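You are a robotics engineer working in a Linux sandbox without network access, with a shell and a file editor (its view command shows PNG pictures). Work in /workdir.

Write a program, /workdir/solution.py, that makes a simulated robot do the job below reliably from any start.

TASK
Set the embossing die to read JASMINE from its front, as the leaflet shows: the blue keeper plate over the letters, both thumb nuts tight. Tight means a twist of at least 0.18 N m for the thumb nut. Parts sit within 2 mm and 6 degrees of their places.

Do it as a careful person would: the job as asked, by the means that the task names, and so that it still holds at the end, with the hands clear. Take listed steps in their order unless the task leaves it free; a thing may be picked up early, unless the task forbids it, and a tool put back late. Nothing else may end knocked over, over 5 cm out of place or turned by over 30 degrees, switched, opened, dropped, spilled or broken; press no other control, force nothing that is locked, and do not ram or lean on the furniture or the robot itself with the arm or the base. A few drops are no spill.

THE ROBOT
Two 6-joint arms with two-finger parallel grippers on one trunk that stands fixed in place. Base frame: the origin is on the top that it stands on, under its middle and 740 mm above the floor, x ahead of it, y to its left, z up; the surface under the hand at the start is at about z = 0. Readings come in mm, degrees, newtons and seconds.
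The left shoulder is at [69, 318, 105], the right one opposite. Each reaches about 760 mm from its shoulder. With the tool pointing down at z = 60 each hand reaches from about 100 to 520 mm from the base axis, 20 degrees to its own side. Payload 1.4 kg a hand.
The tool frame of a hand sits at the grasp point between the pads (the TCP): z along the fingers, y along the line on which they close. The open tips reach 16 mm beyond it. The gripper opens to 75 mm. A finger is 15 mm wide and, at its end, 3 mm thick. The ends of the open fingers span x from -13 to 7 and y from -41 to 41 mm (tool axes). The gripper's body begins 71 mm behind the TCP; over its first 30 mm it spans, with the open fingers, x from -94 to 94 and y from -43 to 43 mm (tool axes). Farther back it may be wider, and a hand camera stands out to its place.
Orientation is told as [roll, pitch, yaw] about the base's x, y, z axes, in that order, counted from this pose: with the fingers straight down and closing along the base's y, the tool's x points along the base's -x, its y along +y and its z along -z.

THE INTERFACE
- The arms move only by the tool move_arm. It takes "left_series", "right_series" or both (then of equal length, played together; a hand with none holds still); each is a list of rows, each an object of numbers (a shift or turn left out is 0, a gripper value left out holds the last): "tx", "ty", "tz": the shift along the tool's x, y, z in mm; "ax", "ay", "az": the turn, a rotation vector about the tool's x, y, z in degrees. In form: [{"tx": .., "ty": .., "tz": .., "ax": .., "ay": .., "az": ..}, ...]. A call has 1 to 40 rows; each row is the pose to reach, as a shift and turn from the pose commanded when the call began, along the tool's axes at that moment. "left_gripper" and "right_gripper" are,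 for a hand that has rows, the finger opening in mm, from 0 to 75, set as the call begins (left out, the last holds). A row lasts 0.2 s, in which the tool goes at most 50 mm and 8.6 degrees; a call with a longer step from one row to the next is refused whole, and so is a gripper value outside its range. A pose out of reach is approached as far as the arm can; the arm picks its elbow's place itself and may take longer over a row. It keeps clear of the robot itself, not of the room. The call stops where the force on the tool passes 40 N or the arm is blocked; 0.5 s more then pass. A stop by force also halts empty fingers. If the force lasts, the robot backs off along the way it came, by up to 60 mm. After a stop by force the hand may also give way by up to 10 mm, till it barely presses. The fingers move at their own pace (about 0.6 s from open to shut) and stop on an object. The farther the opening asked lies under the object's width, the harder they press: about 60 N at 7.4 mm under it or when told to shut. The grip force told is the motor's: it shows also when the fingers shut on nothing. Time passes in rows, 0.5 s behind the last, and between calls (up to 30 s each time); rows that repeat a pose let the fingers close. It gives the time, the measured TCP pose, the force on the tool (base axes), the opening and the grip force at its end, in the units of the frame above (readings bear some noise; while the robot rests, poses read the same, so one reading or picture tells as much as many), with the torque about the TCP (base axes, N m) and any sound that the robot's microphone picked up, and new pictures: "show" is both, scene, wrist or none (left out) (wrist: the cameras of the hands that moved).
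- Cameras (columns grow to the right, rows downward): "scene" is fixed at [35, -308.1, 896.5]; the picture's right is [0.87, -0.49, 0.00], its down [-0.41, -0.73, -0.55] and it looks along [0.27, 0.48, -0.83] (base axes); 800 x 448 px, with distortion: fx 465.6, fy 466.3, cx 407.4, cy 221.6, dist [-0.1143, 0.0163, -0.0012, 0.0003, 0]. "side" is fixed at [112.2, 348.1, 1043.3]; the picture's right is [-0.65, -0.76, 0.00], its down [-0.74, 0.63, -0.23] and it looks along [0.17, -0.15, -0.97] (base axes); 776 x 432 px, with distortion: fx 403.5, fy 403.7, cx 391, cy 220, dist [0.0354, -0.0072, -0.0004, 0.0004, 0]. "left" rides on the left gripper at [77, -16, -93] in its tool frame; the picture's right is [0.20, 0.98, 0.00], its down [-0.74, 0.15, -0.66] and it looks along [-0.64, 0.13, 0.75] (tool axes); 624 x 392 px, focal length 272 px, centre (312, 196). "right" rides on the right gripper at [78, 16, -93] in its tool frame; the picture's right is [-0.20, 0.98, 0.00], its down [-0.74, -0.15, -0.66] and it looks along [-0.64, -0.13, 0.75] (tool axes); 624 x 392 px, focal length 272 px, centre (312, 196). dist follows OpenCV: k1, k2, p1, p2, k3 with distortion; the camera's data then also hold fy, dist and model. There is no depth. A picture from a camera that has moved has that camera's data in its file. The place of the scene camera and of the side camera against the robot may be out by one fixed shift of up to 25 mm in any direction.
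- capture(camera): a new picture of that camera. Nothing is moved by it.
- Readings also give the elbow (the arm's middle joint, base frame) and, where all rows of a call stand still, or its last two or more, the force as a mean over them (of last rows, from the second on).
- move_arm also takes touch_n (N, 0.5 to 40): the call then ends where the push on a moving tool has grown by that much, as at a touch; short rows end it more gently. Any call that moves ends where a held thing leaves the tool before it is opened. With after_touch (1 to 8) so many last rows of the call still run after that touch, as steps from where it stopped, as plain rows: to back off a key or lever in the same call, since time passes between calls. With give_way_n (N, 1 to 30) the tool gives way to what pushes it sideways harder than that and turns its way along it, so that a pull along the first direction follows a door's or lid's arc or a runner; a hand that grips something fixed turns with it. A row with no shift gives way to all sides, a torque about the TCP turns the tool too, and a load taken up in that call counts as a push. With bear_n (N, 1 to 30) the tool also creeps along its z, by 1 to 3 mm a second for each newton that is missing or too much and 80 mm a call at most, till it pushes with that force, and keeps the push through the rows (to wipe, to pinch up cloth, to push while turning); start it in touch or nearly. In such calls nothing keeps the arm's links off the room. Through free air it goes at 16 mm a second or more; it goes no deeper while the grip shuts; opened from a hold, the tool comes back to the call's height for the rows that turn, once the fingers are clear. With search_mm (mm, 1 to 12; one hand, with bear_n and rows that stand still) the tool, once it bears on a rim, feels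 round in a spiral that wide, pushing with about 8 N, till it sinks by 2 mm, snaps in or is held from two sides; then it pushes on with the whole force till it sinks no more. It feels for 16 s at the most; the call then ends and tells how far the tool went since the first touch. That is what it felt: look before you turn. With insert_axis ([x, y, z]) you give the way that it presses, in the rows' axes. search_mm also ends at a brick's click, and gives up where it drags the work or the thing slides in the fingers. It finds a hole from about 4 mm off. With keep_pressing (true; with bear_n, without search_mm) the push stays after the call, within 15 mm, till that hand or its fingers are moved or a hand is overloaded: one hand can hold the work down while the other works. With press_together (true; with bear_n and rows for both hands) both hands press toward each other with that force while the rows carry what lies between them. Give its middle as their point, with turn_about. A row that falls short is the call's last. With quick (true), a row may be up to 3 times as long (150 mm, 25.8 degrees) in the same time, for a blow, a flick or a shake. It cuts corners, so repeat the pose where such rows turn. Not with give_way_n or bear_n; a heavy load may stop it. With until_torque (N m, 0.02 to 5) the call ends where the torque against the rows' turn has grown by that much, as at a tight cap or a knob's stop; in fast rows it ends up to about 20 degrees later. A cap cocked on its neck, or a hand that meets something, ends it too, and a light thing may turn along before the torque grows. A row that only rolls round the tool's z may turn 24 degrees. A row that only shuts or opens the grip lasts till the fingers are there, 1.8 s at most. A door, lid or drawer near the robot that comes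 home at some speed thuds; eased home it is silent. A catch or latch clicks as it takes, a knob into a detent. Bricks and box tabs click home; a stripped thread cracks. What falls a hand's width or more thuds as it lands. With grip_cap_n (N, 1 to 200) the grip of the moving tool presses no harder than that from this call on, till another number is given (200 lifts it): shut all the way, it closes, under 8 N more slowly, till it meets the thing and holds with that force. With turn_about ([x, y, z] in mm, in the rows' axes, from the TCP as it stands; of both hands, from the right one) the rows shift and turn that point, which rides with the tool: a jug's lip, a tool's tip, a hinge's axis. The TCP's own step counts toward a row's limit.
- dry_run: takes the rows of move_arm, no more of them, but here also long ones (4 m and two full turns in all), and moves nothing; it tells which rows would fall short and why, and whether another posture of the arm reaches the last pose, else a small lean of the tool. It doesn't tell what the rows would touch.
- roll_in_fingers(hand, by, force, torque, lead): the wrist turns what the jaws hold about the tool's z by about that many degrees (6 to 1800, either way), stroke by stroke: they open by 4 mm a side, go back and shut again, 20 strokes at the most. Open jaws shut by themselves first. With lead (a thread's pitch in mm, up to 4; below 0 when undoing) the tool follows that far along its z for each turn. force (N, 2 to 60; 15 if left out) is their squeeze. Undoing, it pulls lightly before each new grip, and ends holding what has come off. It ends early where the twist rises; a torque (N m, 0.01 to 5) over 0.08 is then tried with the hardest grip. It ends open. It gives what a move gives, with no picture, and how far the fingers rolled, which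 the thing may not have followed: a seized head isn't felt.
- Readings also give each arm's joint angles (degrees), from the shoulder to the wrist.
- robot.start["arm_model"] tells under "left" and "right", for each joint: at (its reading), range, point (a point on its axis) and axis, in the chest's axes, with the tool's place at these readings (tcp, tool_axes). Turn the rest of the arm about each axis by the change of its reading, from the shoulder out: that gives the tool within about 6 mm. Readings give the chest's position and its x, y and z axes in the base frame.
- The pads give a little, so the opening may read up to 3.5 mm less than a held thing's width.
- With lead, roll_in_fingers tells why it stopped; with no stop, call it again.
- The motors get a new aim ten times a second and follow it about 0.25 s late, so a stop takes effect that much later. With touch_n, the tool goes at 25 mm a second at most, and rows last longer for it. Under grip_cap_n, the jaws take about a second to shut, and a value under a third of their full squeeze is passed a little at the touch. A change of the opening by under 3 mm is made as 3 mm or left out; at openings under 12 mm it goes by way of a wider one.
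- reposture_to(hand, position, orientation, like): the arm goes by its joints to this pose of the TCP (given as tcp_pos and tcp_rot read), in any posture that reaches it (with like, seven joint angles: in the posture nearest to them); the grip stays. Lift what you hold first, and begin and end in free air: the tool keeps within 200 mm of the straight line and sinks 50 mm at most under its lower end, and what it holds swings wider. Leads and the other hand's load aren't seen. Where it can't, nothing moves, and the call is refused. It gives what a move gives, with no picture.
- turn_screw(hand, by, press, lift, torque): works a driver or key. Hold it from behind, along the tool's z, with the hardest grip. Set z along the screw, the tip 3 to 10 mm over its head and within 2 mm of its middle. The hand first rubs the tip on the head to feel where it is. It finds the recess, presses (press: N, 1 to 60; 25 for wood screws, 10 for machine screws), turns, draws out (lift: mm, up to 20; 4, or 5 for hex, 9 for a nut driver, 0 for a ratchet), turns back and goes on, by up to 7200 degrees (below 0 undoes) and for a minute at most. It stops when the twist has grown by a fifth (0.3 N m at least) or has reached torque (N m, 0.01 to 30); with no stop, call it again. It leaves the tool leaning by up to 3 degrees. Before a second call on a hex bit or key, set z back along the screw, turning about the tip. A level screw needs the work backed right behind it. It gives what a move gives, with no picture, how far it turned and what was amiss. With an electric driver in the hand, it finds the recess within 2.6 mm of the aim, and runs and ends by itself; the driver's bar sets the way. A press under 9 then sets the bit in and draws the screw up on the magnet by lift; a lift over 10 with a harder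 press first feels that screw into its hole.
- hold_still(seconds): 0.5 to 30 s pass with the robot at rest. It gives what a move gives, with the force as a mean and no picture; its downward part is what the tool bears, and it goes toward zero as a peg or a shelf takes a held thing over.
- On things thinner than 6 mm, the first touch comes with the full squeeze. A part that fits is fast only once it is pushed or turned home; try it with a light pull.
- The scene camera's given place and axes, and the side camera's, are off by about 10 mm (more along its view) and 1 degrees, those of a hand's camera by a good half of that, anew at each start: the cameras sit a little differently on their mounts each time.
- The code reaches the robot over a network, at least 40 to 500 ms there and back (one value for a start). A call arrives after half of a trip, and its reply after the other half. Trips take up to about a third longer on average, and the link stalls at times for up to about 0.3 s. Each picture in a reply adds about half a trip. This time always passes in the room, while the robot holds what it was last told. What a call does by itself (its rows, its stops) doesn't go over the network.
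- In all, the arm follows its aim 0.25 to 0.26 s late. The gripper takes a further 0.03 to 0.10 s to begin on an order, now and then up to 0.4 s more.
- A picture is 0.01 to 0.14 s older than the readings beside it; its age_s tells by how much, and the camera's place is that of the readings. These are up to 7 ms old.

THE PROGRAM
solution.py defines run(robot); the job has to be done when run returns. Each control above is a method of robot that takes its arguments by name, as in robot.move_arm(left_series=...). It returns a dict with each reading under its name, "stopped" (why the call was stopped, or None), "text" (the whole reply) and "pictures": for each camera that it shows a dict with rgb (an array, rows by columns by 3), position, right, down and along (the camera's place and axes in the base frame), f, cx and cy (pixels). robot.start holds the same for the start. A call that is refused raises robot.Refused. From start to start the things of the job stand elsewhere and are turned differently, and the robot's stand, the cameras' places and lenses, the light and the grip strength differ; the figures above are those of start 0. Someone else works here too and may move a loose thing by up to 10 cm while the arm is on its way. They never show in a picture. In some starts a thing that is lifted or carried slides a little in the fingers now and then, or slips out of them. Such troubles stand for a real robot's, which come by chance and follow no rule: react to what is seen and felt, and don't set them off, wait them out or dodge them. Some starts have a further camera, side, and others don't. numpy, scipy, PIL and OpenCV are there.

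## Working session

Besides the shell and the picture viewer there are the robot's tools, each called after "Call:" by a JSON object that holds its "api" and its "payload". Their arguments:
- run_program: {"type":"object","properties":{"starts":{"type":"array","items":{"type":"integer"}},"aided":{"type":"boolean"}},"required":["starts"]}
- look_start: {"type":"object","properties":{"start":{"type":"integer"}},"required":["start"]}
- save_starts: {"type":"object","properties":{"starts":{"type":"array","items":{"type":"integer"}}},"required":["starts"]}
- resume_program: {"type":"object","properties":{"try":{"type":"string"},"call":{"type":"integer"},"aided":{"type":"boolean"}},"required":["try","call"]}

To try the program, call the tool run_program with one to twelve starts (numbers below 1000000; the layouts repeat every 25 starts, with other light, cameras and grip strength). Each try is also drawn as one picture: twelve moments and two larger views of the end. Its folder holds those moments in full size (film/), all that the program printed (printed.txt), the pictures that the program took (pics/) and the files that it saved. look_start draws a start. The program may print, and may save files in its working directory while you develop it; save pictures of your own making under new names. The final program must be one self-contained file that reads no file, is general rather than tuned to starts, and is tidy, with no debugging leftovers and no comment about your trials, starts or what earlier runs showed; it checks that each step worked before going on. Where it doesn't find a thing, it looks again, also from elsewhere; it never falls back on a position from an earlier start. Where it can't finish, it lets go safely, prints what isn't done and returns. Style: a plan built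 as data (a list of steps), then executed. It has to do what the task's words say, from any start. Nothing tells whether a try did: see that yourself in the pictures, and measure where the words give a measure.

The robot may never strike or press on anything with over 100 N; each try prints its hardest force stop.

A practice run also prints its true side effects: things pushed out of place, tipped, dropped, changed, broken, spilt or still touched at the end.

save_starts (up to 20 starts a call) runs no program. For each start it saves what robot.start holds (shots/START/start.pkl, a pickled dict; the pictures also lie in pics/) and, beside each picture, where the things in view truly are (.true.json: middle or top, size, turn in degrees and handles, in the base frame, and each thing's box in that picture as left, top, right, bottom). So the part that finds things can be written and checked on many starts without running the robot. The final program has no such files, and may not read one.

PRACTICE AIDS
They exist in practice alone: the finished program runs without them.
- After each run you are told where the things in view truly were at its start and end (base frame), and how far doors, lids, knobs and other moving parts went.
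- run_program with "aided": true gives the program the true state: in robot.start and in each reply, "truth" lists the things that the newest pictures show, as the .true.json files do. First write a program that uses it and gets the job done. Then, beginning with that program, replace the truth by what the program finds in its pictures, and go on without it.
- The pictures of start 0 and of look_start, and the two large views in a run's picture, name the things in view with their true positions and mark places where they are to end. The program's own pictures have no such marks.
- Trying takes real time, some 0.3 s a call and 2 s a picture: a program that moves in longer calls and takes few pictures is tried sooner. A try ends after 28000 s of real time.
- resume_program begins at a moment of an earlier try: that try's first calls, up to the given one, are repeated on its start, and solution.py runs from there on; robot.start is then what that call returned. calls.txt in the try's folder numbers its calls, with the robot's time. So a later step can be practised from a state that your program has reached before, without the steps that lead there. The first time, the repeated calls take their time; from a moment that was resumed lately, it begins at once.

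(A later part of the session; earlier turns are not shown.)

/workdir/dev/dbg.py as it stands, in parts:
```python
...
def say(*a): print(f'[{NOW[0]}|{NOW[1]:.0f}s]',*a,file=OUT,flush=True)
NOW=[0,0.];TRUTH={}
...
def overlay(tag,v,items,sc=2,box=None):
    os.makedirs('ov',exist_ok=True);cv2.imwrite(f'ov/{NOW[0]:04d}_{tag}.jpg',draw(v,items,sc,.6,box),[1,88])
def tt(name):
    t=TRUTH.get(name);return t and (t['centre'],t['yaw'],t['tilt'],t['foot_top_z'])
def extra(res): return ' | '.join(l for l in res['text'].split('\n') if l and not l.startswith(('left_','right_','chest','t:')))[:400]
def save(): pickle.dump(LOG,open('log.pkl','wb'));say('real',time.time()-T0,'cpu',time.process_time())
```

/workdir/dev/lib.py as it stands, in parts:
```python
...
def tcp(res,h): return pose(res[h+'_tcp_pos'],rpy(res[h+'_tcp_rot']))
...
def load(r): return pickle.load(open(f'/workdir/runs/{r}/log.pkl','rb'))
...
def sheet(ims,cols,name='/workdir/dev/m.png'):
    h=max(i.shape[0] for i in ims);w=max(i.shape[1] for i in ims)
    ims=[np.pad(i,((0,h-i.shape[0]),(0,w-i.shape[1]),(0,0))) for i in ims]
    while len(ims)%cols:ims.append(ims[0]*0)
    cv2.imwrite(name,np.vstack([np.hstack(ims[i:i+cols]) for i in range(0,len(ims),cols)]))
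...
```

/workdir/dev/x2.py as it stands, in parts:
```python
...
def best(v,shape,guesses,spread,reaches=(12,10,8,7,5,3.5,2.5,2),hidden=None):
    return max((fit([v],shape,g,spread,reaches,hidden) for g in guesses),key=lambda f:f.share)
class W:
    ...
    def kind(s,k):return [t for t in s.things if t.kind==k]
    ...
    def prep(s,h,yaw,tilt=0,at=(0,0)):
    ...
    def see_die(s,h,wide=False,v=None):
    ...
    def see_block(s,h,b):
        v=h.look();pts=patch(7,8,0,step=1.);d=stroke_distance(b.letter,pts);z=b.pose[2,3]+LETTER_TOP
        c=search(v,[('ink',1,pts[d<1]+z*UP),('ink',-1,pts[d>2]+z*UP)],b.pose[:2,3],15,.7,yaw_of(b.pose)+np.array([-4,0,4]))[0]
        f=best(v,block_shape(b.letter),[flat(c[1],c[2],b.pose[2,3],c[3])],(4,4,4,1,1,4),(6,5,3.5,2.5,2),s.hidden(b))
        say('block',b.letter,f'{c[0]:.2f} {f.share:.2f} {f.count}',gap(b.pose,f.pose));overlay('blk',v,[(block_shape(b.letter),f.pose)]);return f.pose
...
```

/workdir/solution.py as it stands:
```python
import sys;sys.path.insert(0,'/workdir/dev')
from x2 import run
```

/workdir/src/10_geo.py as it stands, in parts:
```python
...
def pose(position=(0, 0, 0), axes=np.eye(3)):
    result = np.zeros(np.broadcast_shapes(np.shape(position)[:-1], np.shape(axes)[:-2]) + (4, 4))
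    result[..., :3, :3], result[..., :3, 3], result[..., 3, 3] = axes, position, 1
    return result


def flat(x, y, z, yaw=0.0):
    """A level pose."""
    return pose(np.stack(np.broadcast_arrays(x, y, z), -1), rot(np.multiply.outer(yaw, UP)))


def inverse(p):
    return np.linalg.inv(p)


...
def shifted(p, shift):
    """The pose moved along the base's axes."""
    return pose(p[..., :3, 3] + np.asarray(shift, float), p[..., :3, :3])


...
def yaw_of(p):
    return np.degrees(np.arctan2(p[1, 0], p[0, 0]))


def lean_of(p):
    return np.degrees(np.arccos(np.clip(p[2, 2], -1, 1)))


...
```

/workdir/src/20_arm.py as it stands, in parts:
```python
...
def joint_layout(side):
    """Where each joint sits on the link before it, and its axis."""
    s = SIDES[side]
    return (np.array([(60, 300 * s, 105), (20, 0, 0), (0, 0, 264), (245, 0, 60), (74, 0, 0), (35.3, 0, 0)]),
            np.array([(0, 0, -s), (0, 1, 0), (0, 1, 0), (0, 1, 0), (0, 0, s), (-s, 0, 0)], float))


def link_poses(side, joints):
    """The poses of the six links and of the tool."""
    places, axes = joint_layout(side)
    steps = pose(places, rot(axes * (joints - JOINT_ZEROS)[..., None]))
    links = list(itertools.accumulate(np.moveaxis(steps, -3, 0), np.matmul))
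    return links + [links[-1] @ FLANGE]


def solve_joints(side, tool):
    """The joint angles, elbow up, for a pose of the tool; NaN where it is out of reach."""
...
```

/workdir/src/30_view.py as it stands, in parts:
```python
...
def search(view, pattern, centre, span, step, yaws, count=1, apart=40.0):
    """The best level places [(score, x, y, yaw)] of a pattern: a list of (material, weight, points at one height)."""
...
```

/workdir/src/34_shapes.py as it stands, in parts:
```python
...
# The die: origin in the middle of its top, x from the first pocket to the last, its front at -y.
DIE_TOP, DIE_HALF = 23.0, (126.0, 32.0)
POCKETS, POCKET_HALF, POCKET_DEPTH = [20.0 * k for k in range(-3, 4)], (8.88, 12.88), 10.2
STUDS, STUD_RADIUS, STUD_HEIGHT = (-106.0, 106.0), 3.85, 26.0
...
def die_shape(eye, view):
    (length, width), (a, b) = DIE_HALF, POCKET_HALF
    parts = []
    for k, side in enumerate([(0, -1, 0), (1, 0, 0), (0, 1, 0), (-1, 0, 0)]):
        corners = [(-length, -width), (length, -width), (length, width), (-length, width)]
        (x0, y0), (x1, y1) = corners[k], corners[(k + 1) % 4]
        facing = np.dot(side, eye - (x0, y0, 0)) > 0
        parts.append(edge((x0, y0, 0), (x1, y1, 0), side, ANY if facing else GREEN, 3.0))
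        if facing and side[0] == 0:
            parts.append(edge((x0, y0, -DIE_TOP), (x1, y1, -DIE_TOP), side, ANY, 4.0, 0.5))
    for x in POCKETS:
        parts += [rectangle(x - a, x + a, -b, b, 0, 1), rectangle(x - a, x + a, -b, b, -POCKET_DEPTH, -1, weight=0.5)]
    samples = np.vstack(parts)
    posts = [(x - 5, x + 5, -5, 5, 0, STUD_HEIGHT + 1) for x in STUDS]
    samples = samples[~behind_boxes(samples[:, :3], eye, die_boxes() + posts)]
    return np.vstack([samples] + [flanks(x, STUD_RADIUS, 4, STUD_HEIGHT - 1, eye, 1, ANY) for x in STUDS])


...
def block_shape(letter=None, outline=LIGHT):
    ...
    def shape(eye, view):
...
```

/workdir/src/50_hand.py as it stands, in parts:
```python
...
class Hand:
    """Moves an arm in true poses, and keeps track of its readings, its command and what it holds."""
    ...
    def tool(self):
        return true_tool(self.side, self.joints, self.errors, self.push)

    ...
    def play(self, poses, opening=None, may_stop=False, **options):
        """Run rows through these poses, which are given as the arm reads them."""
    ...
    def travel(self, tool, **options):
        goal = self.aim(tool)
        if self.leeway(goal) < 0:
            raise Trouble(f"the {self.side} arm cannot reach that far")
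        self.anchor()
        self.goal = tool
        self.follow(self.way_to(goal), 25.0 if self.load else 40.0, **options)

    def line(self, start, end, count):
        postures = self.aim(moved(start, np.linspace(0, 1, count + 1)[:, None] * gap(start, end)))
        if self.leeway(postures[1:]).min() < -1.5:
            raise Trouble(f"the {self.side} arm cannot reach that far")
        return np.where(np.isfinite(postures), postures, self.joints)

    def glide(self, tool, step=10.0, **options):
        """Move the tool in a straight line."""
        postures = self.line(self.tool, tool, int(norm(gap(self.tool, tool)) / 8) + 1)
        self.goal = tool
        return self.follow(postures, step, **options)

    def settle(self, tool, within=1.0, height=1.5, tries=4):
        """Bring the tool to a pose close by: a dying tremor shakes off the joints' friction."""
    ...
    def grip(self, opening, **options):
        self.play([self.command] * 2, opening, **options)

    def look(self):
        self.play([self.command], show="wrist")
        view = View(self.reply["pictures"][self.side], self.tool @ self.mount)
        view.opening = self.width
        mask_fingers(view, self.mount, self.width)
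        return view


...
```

Call:
{"api": "run_program", "payload": {"starts": [0], "aided": true}}

```text
start 0: the program crashed; ended at 90 s after 51 calls; force stops 0; side effects: none; picture: runs/009_start0/film.png
truly, at the start (base frame, mm): letter j block middle [351.0, 364.0, 19.0], turned -72.0 degrees; letter a block middle [336.0, 410.0, 19.0], turned -72.0 degrees; letter s block middle [404.0, 382.0, 19.0], turned -72.0 degrees; letter m block middle [359.0, 519.0, 19.0], turned -72.0 degrees; letter i block middle [389.0, 427.0, 19.0], turned -72.0 degrees; letter n block middle [291.0, 547.0, 19.0], turned -72.0 degrees; letter e block middle [306.0, 501.0, 19.0], turned -72.0 degrees; keeper plate middle [468.0, -146.0, 18.0], turned -100.0 degrees; thumb nut middle [362.0, -86.0, 9.0], turned 113.0 degrees; thumb nut middle [191.0, -146.0, 9.0], turned 150.0 degrees; letter t block middle [344.0, 564.0, 19.0], turned -72.0 degrees; plate rest middle [468.0, -146.0, 7.0], turned -100.0 degrees; letter o block middle [321.0, 456.0, 19.0], turned -72.0 degrees; letter tray middle [348.0, 464.0, 7.0], turned -72.0 degrees; letter l block middle [374.0, 473.0, 19.0], turned -72.0 degrees
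truly, at the end (base frame, mm): letter j block middle [351.0, 364.0, 19.0], turned -72.0 degrees; letter a block middle [336.0, 410.0, 19.0], turned -72.0 degrees; letter s block middle [404.0, 382.0, 19.0], turned -72.0 degrees; letter m block middle [359.0, 519.0, 19.0], turned -72.0 degrees; letter i block middle [389.0, 427.0, 19.0], turned -72.0 degrees; letter n block middle [291.0, 547.0, 19.0], turned -72.0 degrees; letter e block middle [310.0, 70.0, 29.0], turned -91.0 degrees; keeper plate middle [468.0, -146.0, 18.0], turned -100.0 degrees; thumb nut middle [362.0, -86.0, 9.0], turned 113.0 degrees; thumb nut middle [191.0, -146.0, 9.0], turned 150.0 degrees; plate rest middle [468.0, -146.0, 7.0], turned -100.0 degrees; leaflet middle [679.0, 97.0, 133.0], turned -91.0 degrees; letter o block middle [321.0, 456.0, 19.0], turned -72.0 degrees; letter tray middle [348.0, 464.0, 7.0], turned -72.0 degrees; letter l block middle [374.0, 473.0, 19.0], turned -72.0 degrees
Traceback (most recent call last):
  File "/workdir/dev/x2.py", line 62, in run
    b=w.blocks[L];tilt=15;w.pick_block(h,b,tilt,0)
                          ~~~~~~~~~~~~^^^^^^^^^^^^
  File "/workdir/dev/x2.py", line 53, in pick_block
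    h.travel(shifted(b.pose@G,40*UP),opening=36);P=s.see_block(h,b)
    ~~~~~~~~^^^^^^^^^^^^^^^^^^^^^^^^^^^^^^^^^^^^
  File "/workdir/src/50_hand.py", line 162, in travel
    raise Trouble(f"the {self.side} arm cannot reach that far")
lib.Trouble: the left arm cannot reach that far
```

```bash
cd /workdir; tail -n +11 runs/009_start0/out.txt; ls runs/009_start0/ov; cat runs/009_start0/calls.txt | tail -22 | cut -c1-200; python3 - <<'E'
import cv2,glob,numpy as np
exec(open('dev/lib.py').read())
f=sorted(glob.glob('runs/009_start0/ov/*'));ims=[]
for x in f:
    n=x.split('/')[-1]
    if 'held' in n or 'blk' in n or n>'0040':ims.append(cv2.resize(cv2.imread(x),(624,392) if 'held' not in n else (470,392),interpolation=cv2.INTER_AREA))
sheet(ims[:9],3)
E
```

```text
[31|52s] block E 0.56 0.84 107 [-5.31 -4.42 -0.95  0.92  0.69 -0.75]
[33|57s] at grasp [ 0.55 -0.63 -1.33  0.01  0.08  0.1 ]
[34|58s] block E 0.00 0.25 20 [-15.59  -5.29   0.45  -0.12   0.58   0.31]
[35|59s] width 17.2 59.8
[37|62s] held 0.64 34 [-3.43  0.44  1.85 -0.41 -2.62  0.17]
[37|62s] ([305.0, 500.0, 52.0], -72.0, 1, [37.0, 67.0]) [300.37 494.67  51.77]
[39|68s] held 0.80 44 [ 0.23  0.02  0.18  0.26  3.99 -0.06]
[39|68s] die 0.63 183 [ 0.13  0.04  2.42  0.36  0.29 -0.08]
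[39|68s] miss [ -1.95   1.26 -10.95  -4.21  -0.76   0.12]
[43|79s] settled [0.08 0.57 0.27 0.15 0.15 0.13]
[44|80s] held 0.84 46 [ 0.7  -0.11 -0.19  0.19  1.21 -0.08]
[44|80s] die 0.68 187 [ 0.09 -0.81  0.95  0.62  0.18 -0.  ]
[44|80s] miss [ 0.65  0.15 -3.7  -0.84 -0.21  0.31]
[45|82s] settled [ 0.45 -0.02 -0.09 -0.47 -0.05  0.16]
[46|82s] held 0.73 38 [-0.81 -0.06 -0.02 -0.13 -1.33 -0.03]
[46|82s] die 0.66 180 [-0.05  0.45  0.43  0.13  0.28  0.08]
[46|82s] plain before [ 1.31 -0.65 15.13  0.1  -0.41 -0.16] [ 0.4 -1.7 -1.1]
[47|85s] after [ 1.94 -0.41  0.03  0.44 -0.63 -0.22] [ 0.4 -0.3  2.3]
[48|86s] held 0.60 31 [ 1.2  -1.   -1.96  0.99 -1.76 -0.43]
[48|86s] die 0.65 172 [-0.55 -0.17 -0.49 -0.01 -0.1   0.08]
[48|86s] seen [-0.29 -0.98  2.3  -1.02 -2.25 -0.08] ([310.0, 70.0, 29.0], -91.0, 1, [14.0, 44.0])
[51|90s] left ([310.0, 70.0, 29.0], -91.0, 0, [14.0, 44.0]) [305.07  65.84  12.8 ]
[51|90s] real 87.5097770690918 cpu 10.314516984
0009_die.jpg
0011_die.jpg
0013_die.jpg
0015_die.jpg
0023_die.jpg
0025_die.jpg
0027_die.jpg
0029_die.jpg
0031_blk.jpg
0034_blk.jpg
0037_held.jpg
0039_die.jpg
0039_held.jpg
0044_die.jpg
0044_held.jpg
0046_die.jpg
0046_held.jpg
0048_die.jpg
0048_held.jpg
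30 51.0 s move_arm
31 51.8 s move_arm
32 53.8 s move_arm
33 56.9 s move_arm
34 57.7 s move_arm
35 59.1 s move_arm
36 60.8 s move_arm
37 61.6 s move_arm
38 67.2 s move_arm
39 68.0 s move_arm
40 70.3 s move_arm
41 73.3 s move_arm
42 76.4 s move_arm
43 79.4 s move_arm
44 80.3 s move_arm
45 81.7 s move_arm
46 82.5 s move_arm
47 85.2 s move_arm
48 86.0 s move_arm
49 87.5 s move_arm
50 89.3 s move_arm
51 90.1 s move_arm
```

View /workdir/dev/m.png

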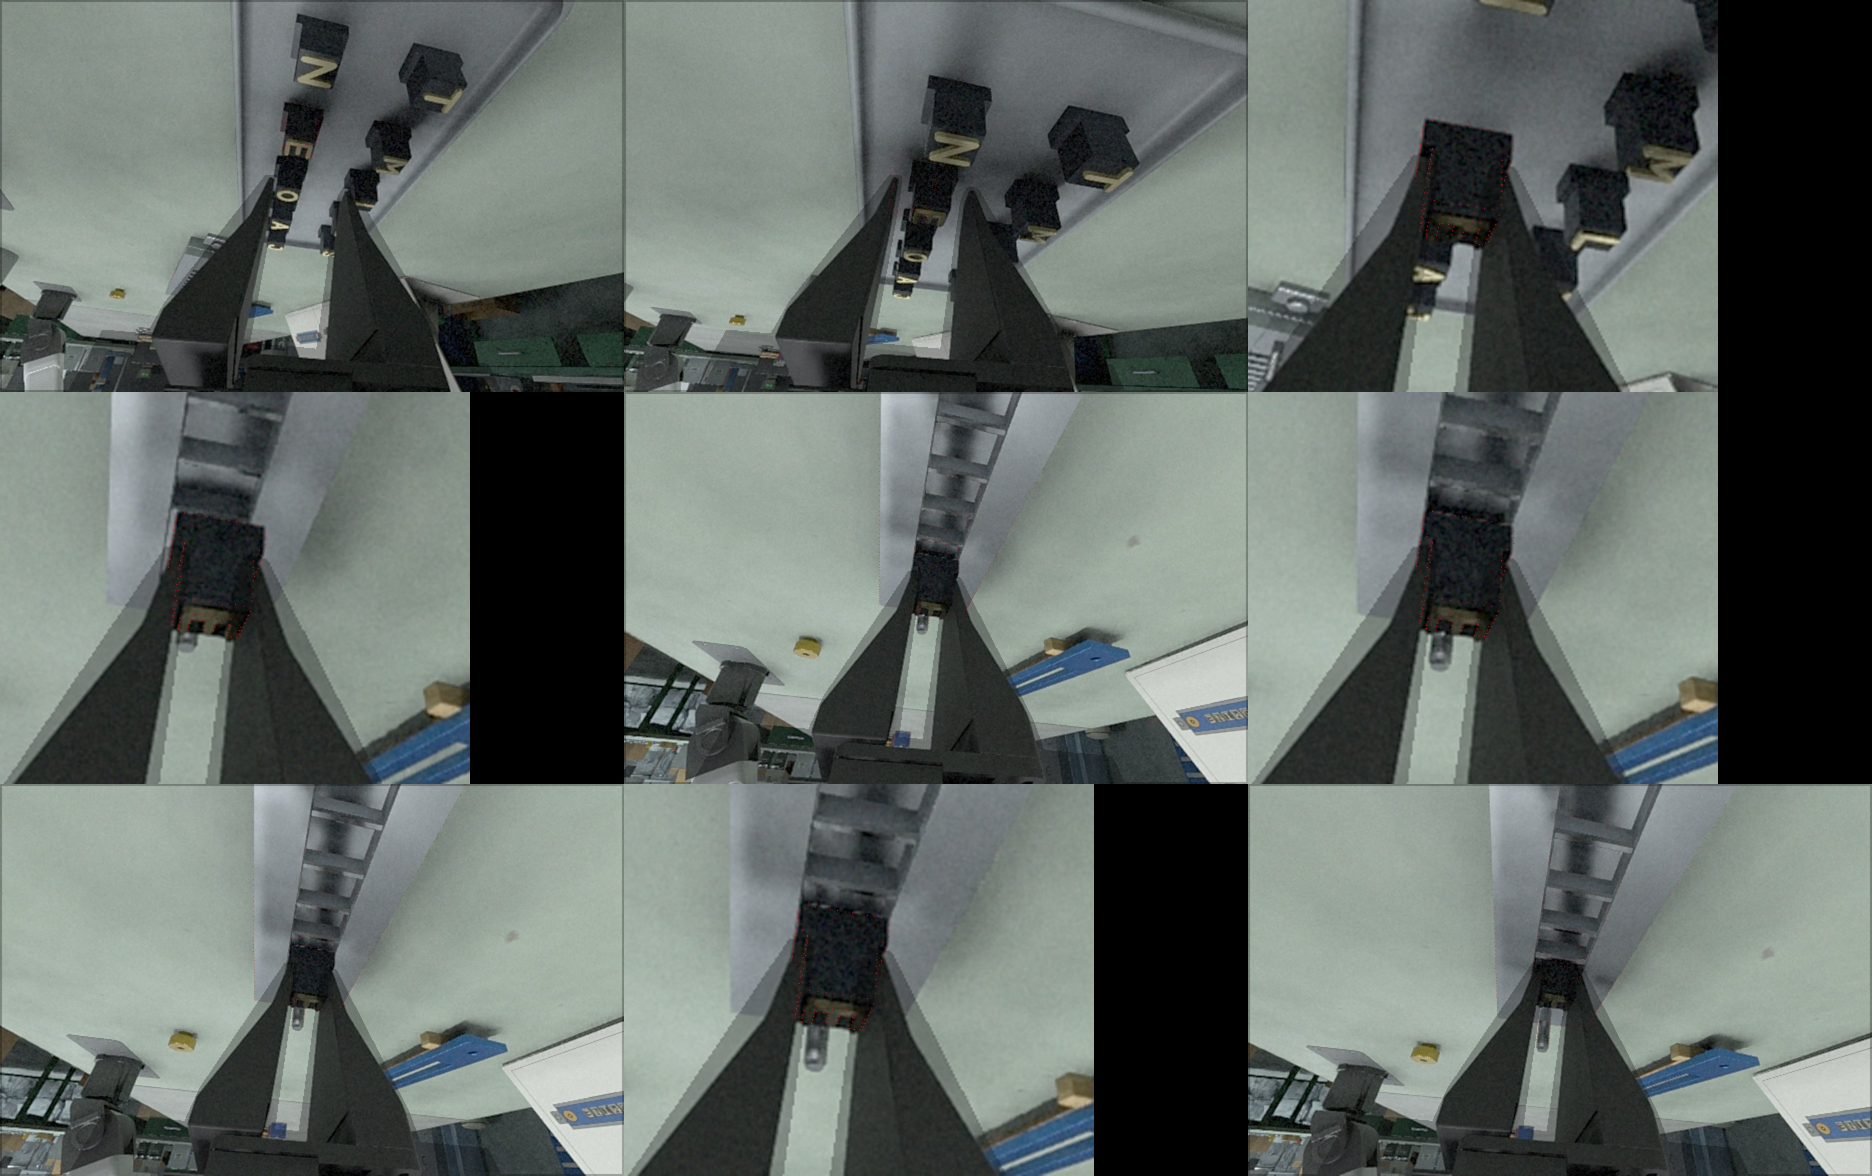

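```bash
cd /workdir; sed -i 's/DIE_TOP, DIE_HALF = 23.0/DIE_TOP, DIE_HALF = 24.0/; s/(8.88, 12.88), 10.2/(8.88, 12.88), 10.0/; s/parts.append(edge((x0, y0, -DIE_TOP), (x1, y1, -DIE_TOP), side/parts.append(edge((x0, y0, 0.7 - DIE_TOP), (x1, y1, 0.7 - DIE_TOP), side/' src/34_shapes.py
cat > src/60_grasp.py <<'E'
# ---------------------------------------------------------------- ways to hold the parts

TIP = np.array([0.5, 0.0, 16.3])
WIDTHS = {"block": 18.0, "plate": 48.0, "nut": 28.4}


def facing(yaw, tilt):
    """Tool axes with the fingers pointing down, and by tilt toward the direction yaw."""
    return rot((0, 0, yaw)) @ rot((0, -tilt, 0)) @ TOOL_DOWN


def pinch(yaw, tilt, ahead, height, at=(0, 0, 0)):
    """The tool's pose with its tip so far ahead of a point and so high above it."""
    axes = facing(yaw, tilt)
    return pose(at + rot((0, 0, yaw)) @ (ahead, 0, height) - axes @ TIP, axes)


def grasps(kind):
    """The tool's poses in the part's own frame, and what each costs."""
    if kind == "block":
        found = [(pinch(yaw, tilt, 0.22 * tilt - 3.4, 14.5 + 0.02 * tilt), abs(tilt - 8) / 25)
                 for yaw in (0, 180) for tilt in (-10, 0, 8, 16, 24, 30, 35, 40, 44)]
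    elif kind == "nut":
        found = [(pinch(yaw, tilt, 0.13 * tilt - 2, 6.5 + 0.03 * tilt), tilt / 25)
                 for yaw in range(0, 360, 15) for tilt in (0, 10, 20, 28, 34, 40, 45)]
    else:
        found = [(pinch(yaw, tilt, 0.1 * tilt - 2, -1.5 + 0.03 * tilt), tilt / 25)
                 for yaw in (0, 180) for tilt in (0, 8, 16, 24, 30, 35, 40, 44)]
    return np.array([grasp for grasp, _ in found]), np.array([cost for _, cost in found])


def awkwardness(hand, tools, opening, ignore=(), lift=35.0):
    """How awkward it is to work at each of these tool poses and above it; infinite where it cannot be done."""
    joints = hand.aim(np.stack([tools, shifted(tools, lift * UP)]).reshape(2, -1, 4, 4))
    leeway = hand.leeway(joints).min(0)
    room = np.full(len(leeway), -1.0)
    if (leeway > 2).any():
        room[leeway > 2] = hand.room(joints[0, leeway > 2], opening, ignore=ignore)
    cost = np.where(room >= 0, 4 / np.maximum(leeway, 2) + 0.6 / (np.maximum(room, 0) + 1), np.inf)
    return cost.reshape(tools.shape[:-2])


E
cat > dev/x3.py <<'E'
from x2 import *
def plan(w,th,dests,hands=None):
    Gs,c=grasps(th.kind);out=[]
    for h in hands or w.hands:
        a=awkwardness(h,th.pose@Gs,WIDTHS[th.kind]+16,[th]);b=awkwardness(h,np.array(dests)[:,None]@Gs,WIDTHS[th.kind]+8,[th])
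        tot=c+a+b;i,j=np.unravel_index(np.argmin(tot),tot.shape);out.append((tot[i,j],h,Gs[j],i))
    return min(out,key=lambda o:o[0])
def in_hand(w,h,v,shape,sp=(1,.5,1,.5,.5,.5)):
    A=np.kron(np.eye(2),h.tool[:3,:3]);pr=A@np.diag(1/np.array(sp)**2)@A.T
    f=fit([v],shape,h.tool@h.hold,pr,(5,3.5,2.5,2),noise=1.5);new=inverse(h.tool)@f.pose
    say('held',f'{f.share:.2f} {f.count}',gap(h.hold,new));overlay('held',v,[(shape,f.pose)],4,(200,100,440,300));h.hold=new;h.load.pose=f.pose
def run(robot):
    w=W(robot,flat(312,128,24,-90));h=w.L
    try:
        w.prep(h,-50)
        for k,(L,mode,off) in enumerate(zip('ENIMSAJ',('search','search','search','dither','dither','search','dither'),((0,0),(2,1),(-2,0),(1.5,1),(-1.5,-1),(1,-2.5),(0,0)))):
            b=w.blocks[L];seat=pose((POCKETS[6-k],0,-POCKET_DEPTH));c,_,G,_=plan(w,b,[w.die.pose@seat],[h]);say(L,'plan',c,lean_of(G)-180,yaw_of(G))
            if not np.isfinite(c):b=w.blocks[L:='O'];c,_,G,_=plan(w,b,[w.die.pose@seat],[h])
            h.travel(shifted(b.pose@G,35*UP),opening=36);P=w.see_block(h,b)
            h.glide(P@G);h.settle(P@G);say('at grasp',gap(P@G,h.tool))
            h.grip(0);say('width',h.width);h.load,h.hold=b,inverse(h.tool)@P;h.hold[1,3]=G[1,3]*0
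            h.glide(shifted(h.tool,40*UP));in_hand(w,h,h.look(),block_shape(L,ANY));D=w.die.pose
            h.travel(shifted(D@seat@inverse(h.hold),30*UP))
            v=h.look();D=w.see_die(h,v=v);T=shifted(D@seat@inverse(h.hold),14*UP+D[:3,:3]@(*off,0))
            h.glide(T,5);h.settle(T,.6);say('settled',gap(h.tool,T))
            v=h.look();D=w.see_die(h,v=v)
            rel=lambda:gap(np.eye(4),inverse(D@seat)@h.tool@h.hold)
            say(mode,off,'before',rel(),h.force)
            if mode=='dither':
                T=shifted(D@seat@inverse(h.hold),D[:3,:3]@(*off,0));Q=h.line(shifted(T,14*UP),shifted(T,-4*UP),24)[1:]
                h.play(link_poses(h.side,Q+1.5*FRICTION*((-1)**np.arange(24))[:,None]*(np.arange(24)<23)[:,None])[-1])
            else:
                h.play([h.command]*2,may_stop=True,bear_n=8,search_mm=4,insert_axis=(h.reading[:3,:3].T@-UP).tolist());say(extra(h.reply))
            say('after',rel(),h.force);v=h.look();D=w.see_die(h,v=v);say('seen',rel(),tt(f'letter {L.lower()} block'))
            if rel()[2]>5:
                h.play([h.command]*2,may_stop=True,bear_n=8,search_mm=4,insert_axis=(h.reading[:3,:3].T@-UP).tolist());say(extra(h.reply),rel())
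            h.grip(26);h.load=None;b.pose=w.die.pose@seat;h.glide(shifted(h.tool,45*UP));h.look();say('left',tt(f'letter {L.lower()} block'),b.pose[:3,3])
        say(h.errors)
    finally:save()
E
sed -i 's/x2/x3/' solution.py
```

```text
(no output)
```

Call:
{"api": "run_program", "payload": {"starts": [0], "aided": true}}

```text
start 0: the program ran to its end; ended at 483 s after 170 calls; force stops 0; side effects: none; picture: runs/010_start0/film.png
truly, at the start (base frame, mm): letter j block middle [351.0, 364.0, 19.0], turned -72.0 degrees; letter a block middle [336.0, 410.0, 19.0], turned -72.0 degrees; letter s block middle [404.0, 382.0, 19.0], turned -72.0 degrees; letter m block middle [359.0, 519.0, 19.0], turned -72.0 degrees; letter i block middle [389.0, 427.0, 19.0], turned -72.0 degrees; letter n block middle [291.0, 547.0, 19.0], turned -72.0 degrees; letter e block middle [306.0, 501.0, 19.0], turned -72.0 degrees; keeper plate middle [468.0, -146.0, 18.0], turned -100.0 degrees; thumb nut middle [362.0, -86.0, 9.0], turned 113.0 degrees; thumb nut middle [191.0, -146.0, 9.0], turned 150.0 degrees; letter t block middle [344.0, 564.0, 19.0], turned -72.0 degrees; plate rest middle [468.0, -146.0, 7.0], turned -100.0 degrees; letter o block middle [321.0, 456.0, 19.0], turned -72.0 degrees; letter tray middle [348.0, 464.0, 7.0], turned -72.0 degrees; letter l block middle [374.0, 473.0, 19.0], turned -72.0 degrees
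truly, at the end (base frame, mm): letter j block middle [310.0, 190.0, 29.0], turned -91.0 degrees; letter a block middle [310.0, 170.0, 29.0], turned -90.0 degrees; letter s block middle [311.0, 153.0, 39.0], turned -90.0 degrees; letter m block middle [310.0, 137.0, 39.0], turned -90.0 degrees; letter i block middle [310.0, 115.0, 31.0], turned -90.0 degrees; letter n block middle [310.0, 94.0, 32.0], turned -90.0 degrees; letter e block middle [310.0, 70.0, 29.0], turned -90.0 degrees; keeper plate middle [468.0, -146.0, 18.0], turned -100.0 degrees; thumb nut middle [362.0, -86.0, 9.0], turned 113.0 degrees; thumb nut middle [191.0, -146.0, 9.0], turned 150.0 degrees; plate rest middle [468.0, -146.0, 7.0], turned -100.0 degrees; letter o block middle [321.0, 456.0, 19.0], turned -72.0 degrees; letter tray middle [348.0, 464.0, 7.0], turned -72.0 degrees; letter l block middle [374.0, 473.0, 19.0], turned -72.0 degrees; leaflet middle [679.0, 97.0, 133.0], turned -91.0 degrees; letter t block middle [344.0, 564.0, 19.0], turned -72.0 degrees
```

```bash
cd /workdir; cat runs/010_start0/out.txt | cut -c1-330
```

```text
[7|10s] mount 0.7555555555555555 [11.7   1.51  1.36  0.69  0.22  0.17]
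[9|12s] die 0.89 496 [ 1.86  0.88 -0.02  0.18 -1.5  -1.17]
[11|16s] die 0.90 532 [ 1.53 -0.81 -0.65 -0.16 -0.13  0.17]
[13|20s] die 0.88 416 [-0.15 -1.15  0.82  0.45  0.27 -0.13]
[15|24s] die 0.86 418 [-0.24 -0.75 -0.23  0.13  0.07  0.09]
[15|24s] E plan 0.7580819522025246 -7.999999999999886 180.0
[17|29s] block E 0.48 0.79 107 [-2.66 -0.85  0.23  0.69  0.51 -0.77]
[20|37s] at grasp [ 0.38  0.73 -0.58  0.1   0.05 -0.37]
[21|38s] width 17.2
[23|41s] held 0.56 29 [ 0.11  0.18  0.09 -0.01 -0.01  0.01]
[25|47s] die 0.69 213 [ 0.49 -1.25  1.85  0.54  0.2  -0.19]
[30|61s] settled [-0.97  0.15 -0.68  0.17  0.14  0.34]
[31|62s] die 0.61 180 [ 0.71  0.39  0.54  0.85  0.37 -0.03]
[31|62s] search (0, 0) before [ 0.72  0.21 15.63  0.29 -0.51 -0.45] [-0.1 -0.1  0.3]
[32|81s] left joints allow a turn about the tool's z of: [70.0, -170.0] | the left tool went since the first touch: [0.1, 0.3, 0.0]
[32|81s] after [ 0.56  1.84  0.15  0.51 -1.61 -0.07] [-1.7 -0.1 10.7]
[33|82s] die 0.63 175 [ 0.76  1.07 -0.47  0.27 -0.18  0.08]
[33|82s] seen [ 1.46  0.44  0.28 -0.03 -1.05 -0.26] ([310.0, 70.0, 29.0], -91.0, 0, [14.0, 44.0])
[36|86s] left ([310.0, 70.0, 29.0], -91.0, 0, [14.0, 44.0]) [305.69  64.36  14.  ]
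[36|86s] N plan 1.4179086503234197 0.0 180.0
[39|92s] block N 0.41 0.82 112 [-2.08 -0.58  0.64  0.61  0.2  -0.33]
[42|100s] at grasp [ 0.03 -0.85  0.15 -0.11  0.41  0.38]
[43|101s] width 17.2
[45|104s] held 0.66 44 [-0.41  0.18 -0.39 -0.02  0.    0.03]
[47|110s] die 0.78 253 [-0.4   0.31  1.08  0.18  0.5  -0.01]
[52|124s] settled [ 2.38  0.66 -0.2  -0.21 -0.13 -0.19]
[53|125s] die 0.77 229 [-0.85 -0.04  1.    0.38  0.09 -0.15]
[53|125s] search (2, 1) before [ 2.06 -0.51 14.12 -0.39 -0.03  0.33] [-0.2 -0.1 -1.5]
[54|143s] left joints allow a turn about the tool's z of: [70.0, -170.0] | the left tool went since the first touch: [0.5, 0.5, -0.3]
[54|143s] after [ 2.87  3.67  8.84  0.8  -1.65  0.14] [-2.5  1.4  9. ]
[55|144s] die 0.68 202 [ 0.37  1.1  -0.71  0.28  0.08  0.14]
[55|144s] seen [ 3.96  2.08 10.47  0.81 -1.54 -0.13] ([312.0, 87.0, 39.0], -90.0, 1, [24.0, 54.0])
[56|161s] left joints allow a turn about the tool's z of: [70.0, -170.0] | the left tool went since the first touch: [0.5, 0.0, 0.3] [ 3.59  1.92 10.67  0.22 -0.4   0.09]
[59|166s] left ([310.0, 95.0, 31.0], -90.0, 48, [15.0, 47.0]) [306.21  83.9   14.  ]
[59|166s] I plan 0.5298559952732552 -7.999999999999886 180.0
[62|170s] block I 0.48 0.80 96 [-0.07 -1.76 -1.61  0.36 -0.22  0.01]
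[64|175s] at grasp [-0.12 -0.15 -0.24 -0.09  0.17 -0.13]
[65|177s] width 17.2
[67|179s] held 0.66 29 [-0.75  0.2  -0.59 -0.01  0.03  0.02]
[69|184s] die 0.72 232 [ 0.4   0.19  0.64 -0.17  0.12 -0.09]
[74|198s] settled [-2.1   8.19 -0.73  1.87  0.47  0.36]
[75|199s] die 0.62 203 [-0.18  0.1   0.22 -0.02 -0.01 -0.11]
[75|199s] search (-2, 0) before [ 7.12  2.81 15.24  0.33 -1.98 -0.33] [-1.6  0.2 -0.7]
[76|217s] left joints allow a turn about the tool's z of: [60.0, -180.0] | the left tool went since the first touch: [0.9, -0.4, 0.1]
[76|217s] after [ 9.33  5.06 10.04  2.52 -3.23 -0.56] [ 1.3 -0.1 10. ]
[77|218s] die 0.65 206 [-0.75 -0.75 -0.63 -0.31 -0.23 -0.16]
[77|218s] seen [ 8.2   5.76 10.67  2.26 -2.96 -0.45] ([315.0, 103.0, 39.0], -91.0, 3, [24.0, 55.0])
[78|235s] left joints allow a turn about the tool's z of: [60.0, -180.0] | the left tool went since the first touch: [0.2, 0.5, -0.2] [ 7.5   7.   10.36  2.46 -4.14 -0.35]
[81|240s] left ([307.0, 117.0, 36.0], -90.0, 36, [17.0, 55.0]) [306.74 104.14  14.  ]
[81|240s] M plan 0.668788527173457 -7.999999999999886 180.0
[84|245s] block M 0.49 0.82 111 [-0.41 -1.03 -1.15  0.69 -0.01  0.2 ]
[87|253s] at grasp [-0.34  0.74 -0.94  0.07  0.12  0.19]
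[88|254s] width 17.2
[90|257s] held 0.62 37 [-0.16  0.21 -0.15 -0.    0.01  0.01]
[92|262s] die 0.72 211 [ 0.15  0.13  0.18 -0.04 -0.37 -0.12]
[97|277s] settled [ 1.56 -6.24  1.43 -1.58 -0.21 -0.31]
[98|278s] die 0.68 177 [ 0.1  -0.75  0.13 -0.33 -0.04  0.05]
[98|278s] dither (1.5, 1) before [-6.27 -0.72 12.5   0.05  1.87  0.17] [-0.4  3.8  0.7]
[99|283s] after [-6.97 -1.61  9.25  0.25  1.88  0.49] [-0.8  1.3  9.2]
[100|284s] die 0.75 194 [-0.6  -0.43 -0.29 -0.27  0.62 -0.21]
[100|284s] seen [-6.66 -0.93  9.65  0.91  1.83  0.76] ([309.0, 137.0, 39.0], -90.0, 2, [24.0, 54.0])
[101|301s] left joints allow a turn about the tool's z of: [60.0, -180.0] | the left tool went since the first touch: [0.6, -0.2, 0.1] [-5.88 -0.24  9.88  1.7   1.94  0.68]
[104|306s] left ([308.0, 141.0, 39.0], -90.0, 4, [23.0, 55.0]) [306.94 124.11  14.  ]
[104|306s] S plan 0.5171040602057868 -7.999999999999886 180.0
[107|310s] block S 0.55 0.85 109 [ 0.28 -2.39 -1.38  0.5  -0.41  0.42]
[109|315s] at grasp [-0.55 -0.41 -0.26 -0.05  0.12 -0.2 ]
[110|316s] width 17.2
[112|319s] held 0.71 37 [-0.02  0.2   0.01  0.01 -0.    0.01]
[114|323s] die 0.71 181 [ 0.14  0.36  0.55 -0.05 -0.11 -0.04]
[119|337s] settled [ 0.62 -1.2   0.23 -0.24  0.1  -0.2 ]
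[120|338s] die 0.69 167 [ 0.02  0.29  0.14 -0.23 -0.97  0.03]
[120|338s] dither (-1.5, -1) before [-2.82 -1.42 14.15 -0.79  0.42  0.13] [ 1.2  0.  -0.5]
[121|343s] after [-4.79 -0.57  9.89  0.71  0.61  0.59] [-0.3  0.  10.2]
[122|344s] die 0.72 173 [ 0.19  0.28 -0.69 -0.2  -0.1   0.05]
[122|344s] seen [-4.76 -0.88 10.71  1.47  0.71  0.56] ([309.0, 155.0, 39.0], -90.0, 1, [24.0, 55.0])
[123|361s] left joints allow a turn about the tool's z of: [60.0, -180.0] | the left tool went since the first touch: [0.3, 0.2, 0.2] [-3.76 -0.92 10.77  2.55  0.39  0.22]
[126|366s] left ([309.0, 153.0, 38.0], -90.0, 11, [22.0, 54.0]) [307.06 144.82  14.  ]
[126|366s] A plan 0.5062168444560177 -7.999999999999886 180.0
[129|370s] block A 0.28 0.79 99 [-1.1  -1.   -0.52  0.53  0.09 -0.03]
[131|375s] at grasp [-0.86 -0.44 -1.06 -0.01  0.21 -0.28]
[132|376s] width 17.2
[134|379s] held 0.62 34 [-0.27  0.18 -0.09  0.   -0.    0.01]
[136|383s] die 0.76 172 [ 0.17  0.92  0.08  0.07  0.12 -0.07]
[141|397s] settled [ 0.4  -0.68  0.02 -0.13 -0.19  0.  ]
[142|398s] die 0.79 165 [-0.17  0.12 -0.31 -0.15 -0.04 -0.08]
[142|398s] search (1, -2.5) before [-0.32 -2.8  14.5  -0.33  0.32  0.03] [ 1.3 -0.8 -0.7]
[143|416s] left joints allow a turn about the tool's z of: [50.0, -190.0] | the left tool went since the first touch: [2.3, -1.1, -5.0]
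[143|416s] after [ 0.79  0.52  5.15 -0.12 -0.45  0.52] [ 0.8  2.3 10.9]
[144|417s] die 0.80 148 [-0.24 -1.46 -0.92 -0.35 -0.2  -0.19]
[144|417s] seen [-0.31  0.38  6.1  -0.17 -0.28  0.53] ([310.0, 170.0, 34.0], -90.0, 1, [19.0, 49.0])
[145|434s] left joints allow a turn about the tool's z of: [50.0, -190.0] | the left tool went since the first touch: [0.2, -0.1, -2.0] [-1.12  0.13  3.88 -1.54 -0.53  1.38]
[148|438s] left ([310.0, 170.0, 29.0], -90.0, 0, [14.0, 44.0]) [307.55 164.75  14.  ]
[148|438s] J plan 0.5056534432760542 -7.999999999999886 180.0
[151|442s] block J 0.58 0.84 102 [-0.82 -1.57 -1.42  0.02  0.02 -0.15]
[154|450s] at grasp [ 0.03 -0.36  0.89 -0.18  0.03 -0.16]
[155|451s] width 17.2
[157|454s] held 0.67 34 [-0.46  0.22 -0.33  0.02  0.01  0.01]
[159|457s] die 0.79 158 [ 0.29  0.5  -0.09 -0.09 -0.17 -0.05]
[164|472s] settled [ 0.62  0.52  0.2   0.1  -0.07  0.29]
[165|472s] die 0.83 149 [ 0.28  0.81 -0.34 -0.01  0.16  0.05]
[165|472s] dither (0, 0) before [ 1.22 -0.57 14.04  0.22 -0.19 -0.39] [-1.5  0.9 -1.6]
[166|478s] after [ 0.56  0.09  0.42  0.45 -0.16  0.08] [-0.3 -1.1  1.7]
[167|479s] die 0.82 117 [ 0.03  0.62 -0.16 -0.11 -0.13  0.02]
[167|479s] seen [ 0.61  0.07  0.37  0.18 -0.08  0.1 ] ([310.0, 190.0, 29.0], -91.0, 0, [14.0, 44.0])
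[170|483s] left ([310.0, 190.0, 29.0], -91.0, 0, [14.0, 44.0]) [306.76 185.63  14.  ]
[170|483s] [-0.06  0.22 -0.14  0.83 -1.6   0.44  0.    0.34 -0.11  0.6   0.04 -0.   -0.12 -0.04 -0.01 -0.02 -0.1  -0.05  0.69 -0.15 -1.17 -0.7  -0.13  0.  ]
[170|483s] real 522.9683682918549 cpu 10.321120676
```

```bash
cd /workdir/dev; cat > t12.py <<'E'
from lib import *
def jac(h,q):
    L=link_poses(h,q);A=joint_layout(h)[1];ax=np.array([l[:3,:3]@a for l,a in zip(L,A)])
    return np.c_[np.cross(ax,(L[-1][:3,3]-np.array([l[:3,3] for l in L[:6]]))/1000),ax]
for s in (0,7,6):
  log=load(f'005_start{s}')
  for h in SIDES:
    E=[];T=[]
    for l in log:
        if l.get('hand')!=h or 'cmd' not in l or l['res']['stopped']:continue
        qc=solve_joints(h,l['cmd']);q=solve_joints(h,tcp(l['res'],h))
        if np.isfinite(qc+q).all() and q[2]>30:E.append(qc-q);T.append(jac(h,q)@np.r_[l['res'][h+'_wrist_force'],l['res'][h+'_wrist_torque']])
    E=np.array(E);T=np.array(T)
    k=[np.polyfit(E[:,j],T[:,j],1) for j in range(6)]
    print(s,h,len(E),np.array(k)[:,0]*57.3,np.array(k)[:,1],np.array([np.std(T[:,j]-np.polyval(k[j],E[:,j])) for j in range(6)]),T.std(0))
E
python3 t12.py; tail -3 ../runs/010_start0/calls.txt; python3 -c "
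import pickle
L=pickle.load(open('../runs/010_start0/log.pkl','rb'))
print(L[31][3]['text']);print(L[31][3].keys())"
```

```text
0 left 85 [-20.18  15.52 -64.88  35.49  -2.49  -5.17] [ 0.02  0.05  0.2   0.2  -0.02  0.01] [0.16 0.24 0.4  0.38 0.1  0.07] [0.17 0.27 0.69 0.43 0.1  0.07]
0 right 29 [-26.17  25.51 -66.83  70.32   9.5   -8.96] [-0.07  0.1   0.26  0.21 -0.   -0.01] [0.26 0.32 0.74 0.65 0.12 0.1 ] [0.28 0.4  0.94 0.74 0.12 0.11]
7 left 16 [-60.42  23.7  -57.83 132.05   8.88 -10.9 ] [-0.12  0.07 -0.39 -0.14  0.02 -0.01] [0.19 0.53 0.84 0.73 0.07 0.1 ] [0.28 0.62 1.08 0.97 0.09 0.11]
7 right 17 [-31.15   3.99 -34.92   5.12   1.49  -1.5 ] [-0.07  0.1  -0.04 -0.07  0.02 -0.02] [0.29 0.62 0.9  0.78 0.08 0.12] [0.31 0.62 0.99 0.78 0.08 0.12]
6 left 17 [-24.63  22.09 -84.71  44.24   8.28  -5.87] [-0.02 -0.08 -0.04  0.02  0.04 -0.02] [0.18 0.22 0.48 0.45 0.15 0.06] [0.22 0.26 0.84 0.5  0.15 0.07]
6 right 17 [-79.5    3.57 -79.09   7.36  -7.56  -4.92] [-0.14 -0.12 -0.12 -0.09  0.03  0.04] [0.22 0.69 0.78 0.88 0.09 0.09] [0.41 0.69 1.07 0.88 0.1  0.09]
168 480.0 s move_arm
169 481.9 s move_arm
170 482.8 s move_arm
t: 81.0
left_tcp_pos: [312.2, 69.7, 45.6]
left_tcp_rot: [1.3, -8.1, -91.6]
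left_wrist_force: [-1.7, -0.1, 10.7]
left_mean force: [-1.58, 0.57, 8.51]
left_wrist_torque: [0.06, 0.04, 0.08]
left_gripper_width: 17.2
left_grip_force: 60.4
left_joint angles: [45.3, 17.8, 0.0, 101.3, 54.4, 85.0, -45.9]
left_elbow: [131.0, 228.0, 356.0]
right_tcp_pos: [396.9, -295.9, 120.9]
right_tcp_rot: [0.2, 1.8, 0.0]
right_wrist_force: [-0.8, 0.3, 1.1]
right_mean force: [0.0, 0.09, -0.04]
right_wrist_torque: [0.0, -0.02, -0.01]
right_gripper_width: 75.0
right_grip_force: 0.1
right_joint angles: [0.5, 26.3, 0.0, 73.4, 82.1, 89.7, 0.5]
right_elbow: [197.0, -299.1, 342.1]
left joints allow a turn about the tool's z of: [70.0, -170.0]
the left tool went since the first touch: [0.1, 0.3, 0.0]
chest position: [-0.0, -0.1, 104.8]
chest axes: [[1.0, 0.0, 0.0001], [0.0, 1.0, 0.0], [-0.0001, 0.0, 1.0]]
dict_keys(['stopped', 'text', 't', 'left_tcp_pos', 'left_tcp_rot', 'left_wrist_force', 'left_mean force', 'left_wrist_torque', 'left_gripper_width', 'left_grip_force', 'left_joint angles', 'left_elbow', 'right_tcp_pos', 'right_tcp_rot', 'right_wrist_force', 'right_mean force', 'right_wrist_torque', 'right_gripper_width', 'right_grip_force', 'right_joint angles', 'right_elbow', "left joints allow a turn about the tool's z of", 'the left tool went since the first touch', 'chest position', 'chest axes'])
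```

```bash
cd /workdir
cat >> dev/dbg.py <<'E'
STATE=[]
_note=lib.Hand.note
def note(s,reply):
    _note(s,reply);STATE.append((NOW[0],s.side,s.command,s.reading,s.anchored,reply.get(s.side+'_mean force'),s.force,s.torque,s.width))
lib.Hand.note=note
def save(): pickle.dump((LOG,STATE),open('log.pkl','wb'));say('real',time.time()-T0,'cpu',time.process_time())
E
cat > dev/x4.py <<'E'
from x3 import *
def see(w,h,th,shape,z):
    v=h.look();P=th.pose
    if th.kind=='plate':c=search(v,PATTERNS['plate'],P[:2,3],25,2,yaw_of(P)+np.arange(-4,5,2))[0]
    else:c=search(v,PATTERNS['nut'],P[:2,3],25,1.5,[yaw_of(P)])[0]
    f=best(v,shape,[flat(c[1],c[2],z,c[3])],(6,6,2,.7,.7,3 if th.kind=='plate' else .1))
    say(th.kind,f'{c[0]:.2f} {f.share:.2f} {f.count}',gap(P,f.pose));overlay(th.kind,v,[(shape,f.pose)]);th.pose=f.pose;return f.pose
def held(w,h,v,shape,sp):
    A=np.kron(np.eye(2),h.tool[:3,:3]);pr=A@np.diag(1/np.array(sp)**2)@A.T
    f=fit([v],shape,h.tool@h.hold,pr,(8,6,5,3.5,2.5,2),noise=1);new=inverse(h.tool)@f.pose
    say('held',f'{f.share:.2f} {f.count}',gap(h.hold,new));overlay('held',v,[(shape,f.pose),(die_shape,w.die.pose)],2);h.hold=new;h.load.pose=f.pose
def run(robot):
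    w=W(robot,flat(312,128,24,-90));h=w.R
    try:
        w.L.travel(pose((200,450,170),facing(45,0)))
        w.prep(h,60,10,(-20,-80))
        p=w.kind('plate')[0];c,_,G,i=plan(w,p,[w.die.pose,w.die.pose@flat(0,0,0,180)],[h]);seat=flat(0,0,0,180*i);say('plan',c,lean_of(G)-180,yaw_of(G),i)
        h.travel(shifted(p.pose@G,50*UP),opening=70);P=see(w,h,p,plate_shape,14);h.glide(P@G);h.settle(P@G);P=see(w,h,p,plate_shape,14);say('at grasp',gap(P@G,h.tool),h.reply.get('right_mean force'))
        h.grip(0);say('width',h.width);h.load,h.hold=p,inverse(h.tool)@P
        h.glide(shifted(h.tool,40*UP),5);held(w,h,h.look(),plate_shape,(3,1,3,1,4,1));say(tt('keeper plate'),gap(h.goal,h.tool),h.reply.get('right_mean force'),h.torque)
        D=w.die.pose;h.travel(shifted(D@seat@inverse(h.hold),50*UP));say('sag',gap(h.goal,h.tool))
        rel=lambda:gap(np.eye(4),inverse(D)@h.tool@h.hold@inverse(seat))
        def look():
            nonlocal D
            v=h.look();held(w,h,v,plate_shape,(2,1,2,1,2,1));D=w.see_die(h,v=v);say('seen',rel(),tt('keeper plate'))
        look()
        for k in range(8):
            T=shifted(D@seat@inverse(h.hold),32*UP);h.settle(T,.5,3);look()
            h.play([shifted(h.command,-z*UP) for z in np.linspace(2,20,9)]);say('peck',rel(),h.force)
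            if rel()[2]<21:break
            look()
            h.play([shifted(h.command,z*UP) for z in (8,16,20)])
        look();h.glide(shifted(h.tool,(3-rel()[2])*UP),3);say('down',rel(),h.force);look()
        h.grip(62);h.load=None;p.pose=w.die.pose@seat;h.glide(shifted(h.tool,45*UP));h.look();say('left',tt('keeper plate'))
        n=min(w.kind('nut'),key=lambda t:-t.pose[0,3]);seats=flat(106,0,8,np.arange(0,360,15))
        Gs,cs=grasps('nut');Gs=Gs[cs==0];a=awkwardness(h,n.pose@Gs,44,[n]);G=Gs[np.argmin(a)];b=awkwardness(h,shifted(w.die.pose@seats@G,18*UP),36,[n]);seat=seats[np.argmin(b)];say(a.min(),b)
        h.travel(shifted(n.pose@G,35*UP),opening=46);P=see(w,h,n,nut_shape,0);h.glide(P@G);h.settle(P@G);P=see(w,h,n,nut_shape,0)
        h.grip(0);say('width',h.width);h.load,h.hold=n,inverse(h.tool)@P
        h.glide(shifted(h.tool,40*UP),8);held(w,h,h.look(),nut_shape,(2,2,2,.5,.5,.1))
        h.travel(shifted(D@seat@inverse(h.hold),35*UP))
        def look():
            nonlocal D
            v=h.look();held(w,h,v,nut_shape,(1,1,1,.3,.3,.1));D=w.see_die(h,v=v);say('seen',rel(),[(t['centre'],t['yaw'],t['tilt']) for t in TRUTH['nuts']])
        look();T=shifted(D@seat@inverse(h.hold),24*UP);h.settle(T,.5,3);look()
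        h.play([shifted(h.command,-z*UP) for z in np.linspace(2,18,9)]);say('peck',rel(),h.force);look()
    finally:save()
E
sed -i 's/x3/x4/' solution.py
```

```text
(no output)
```

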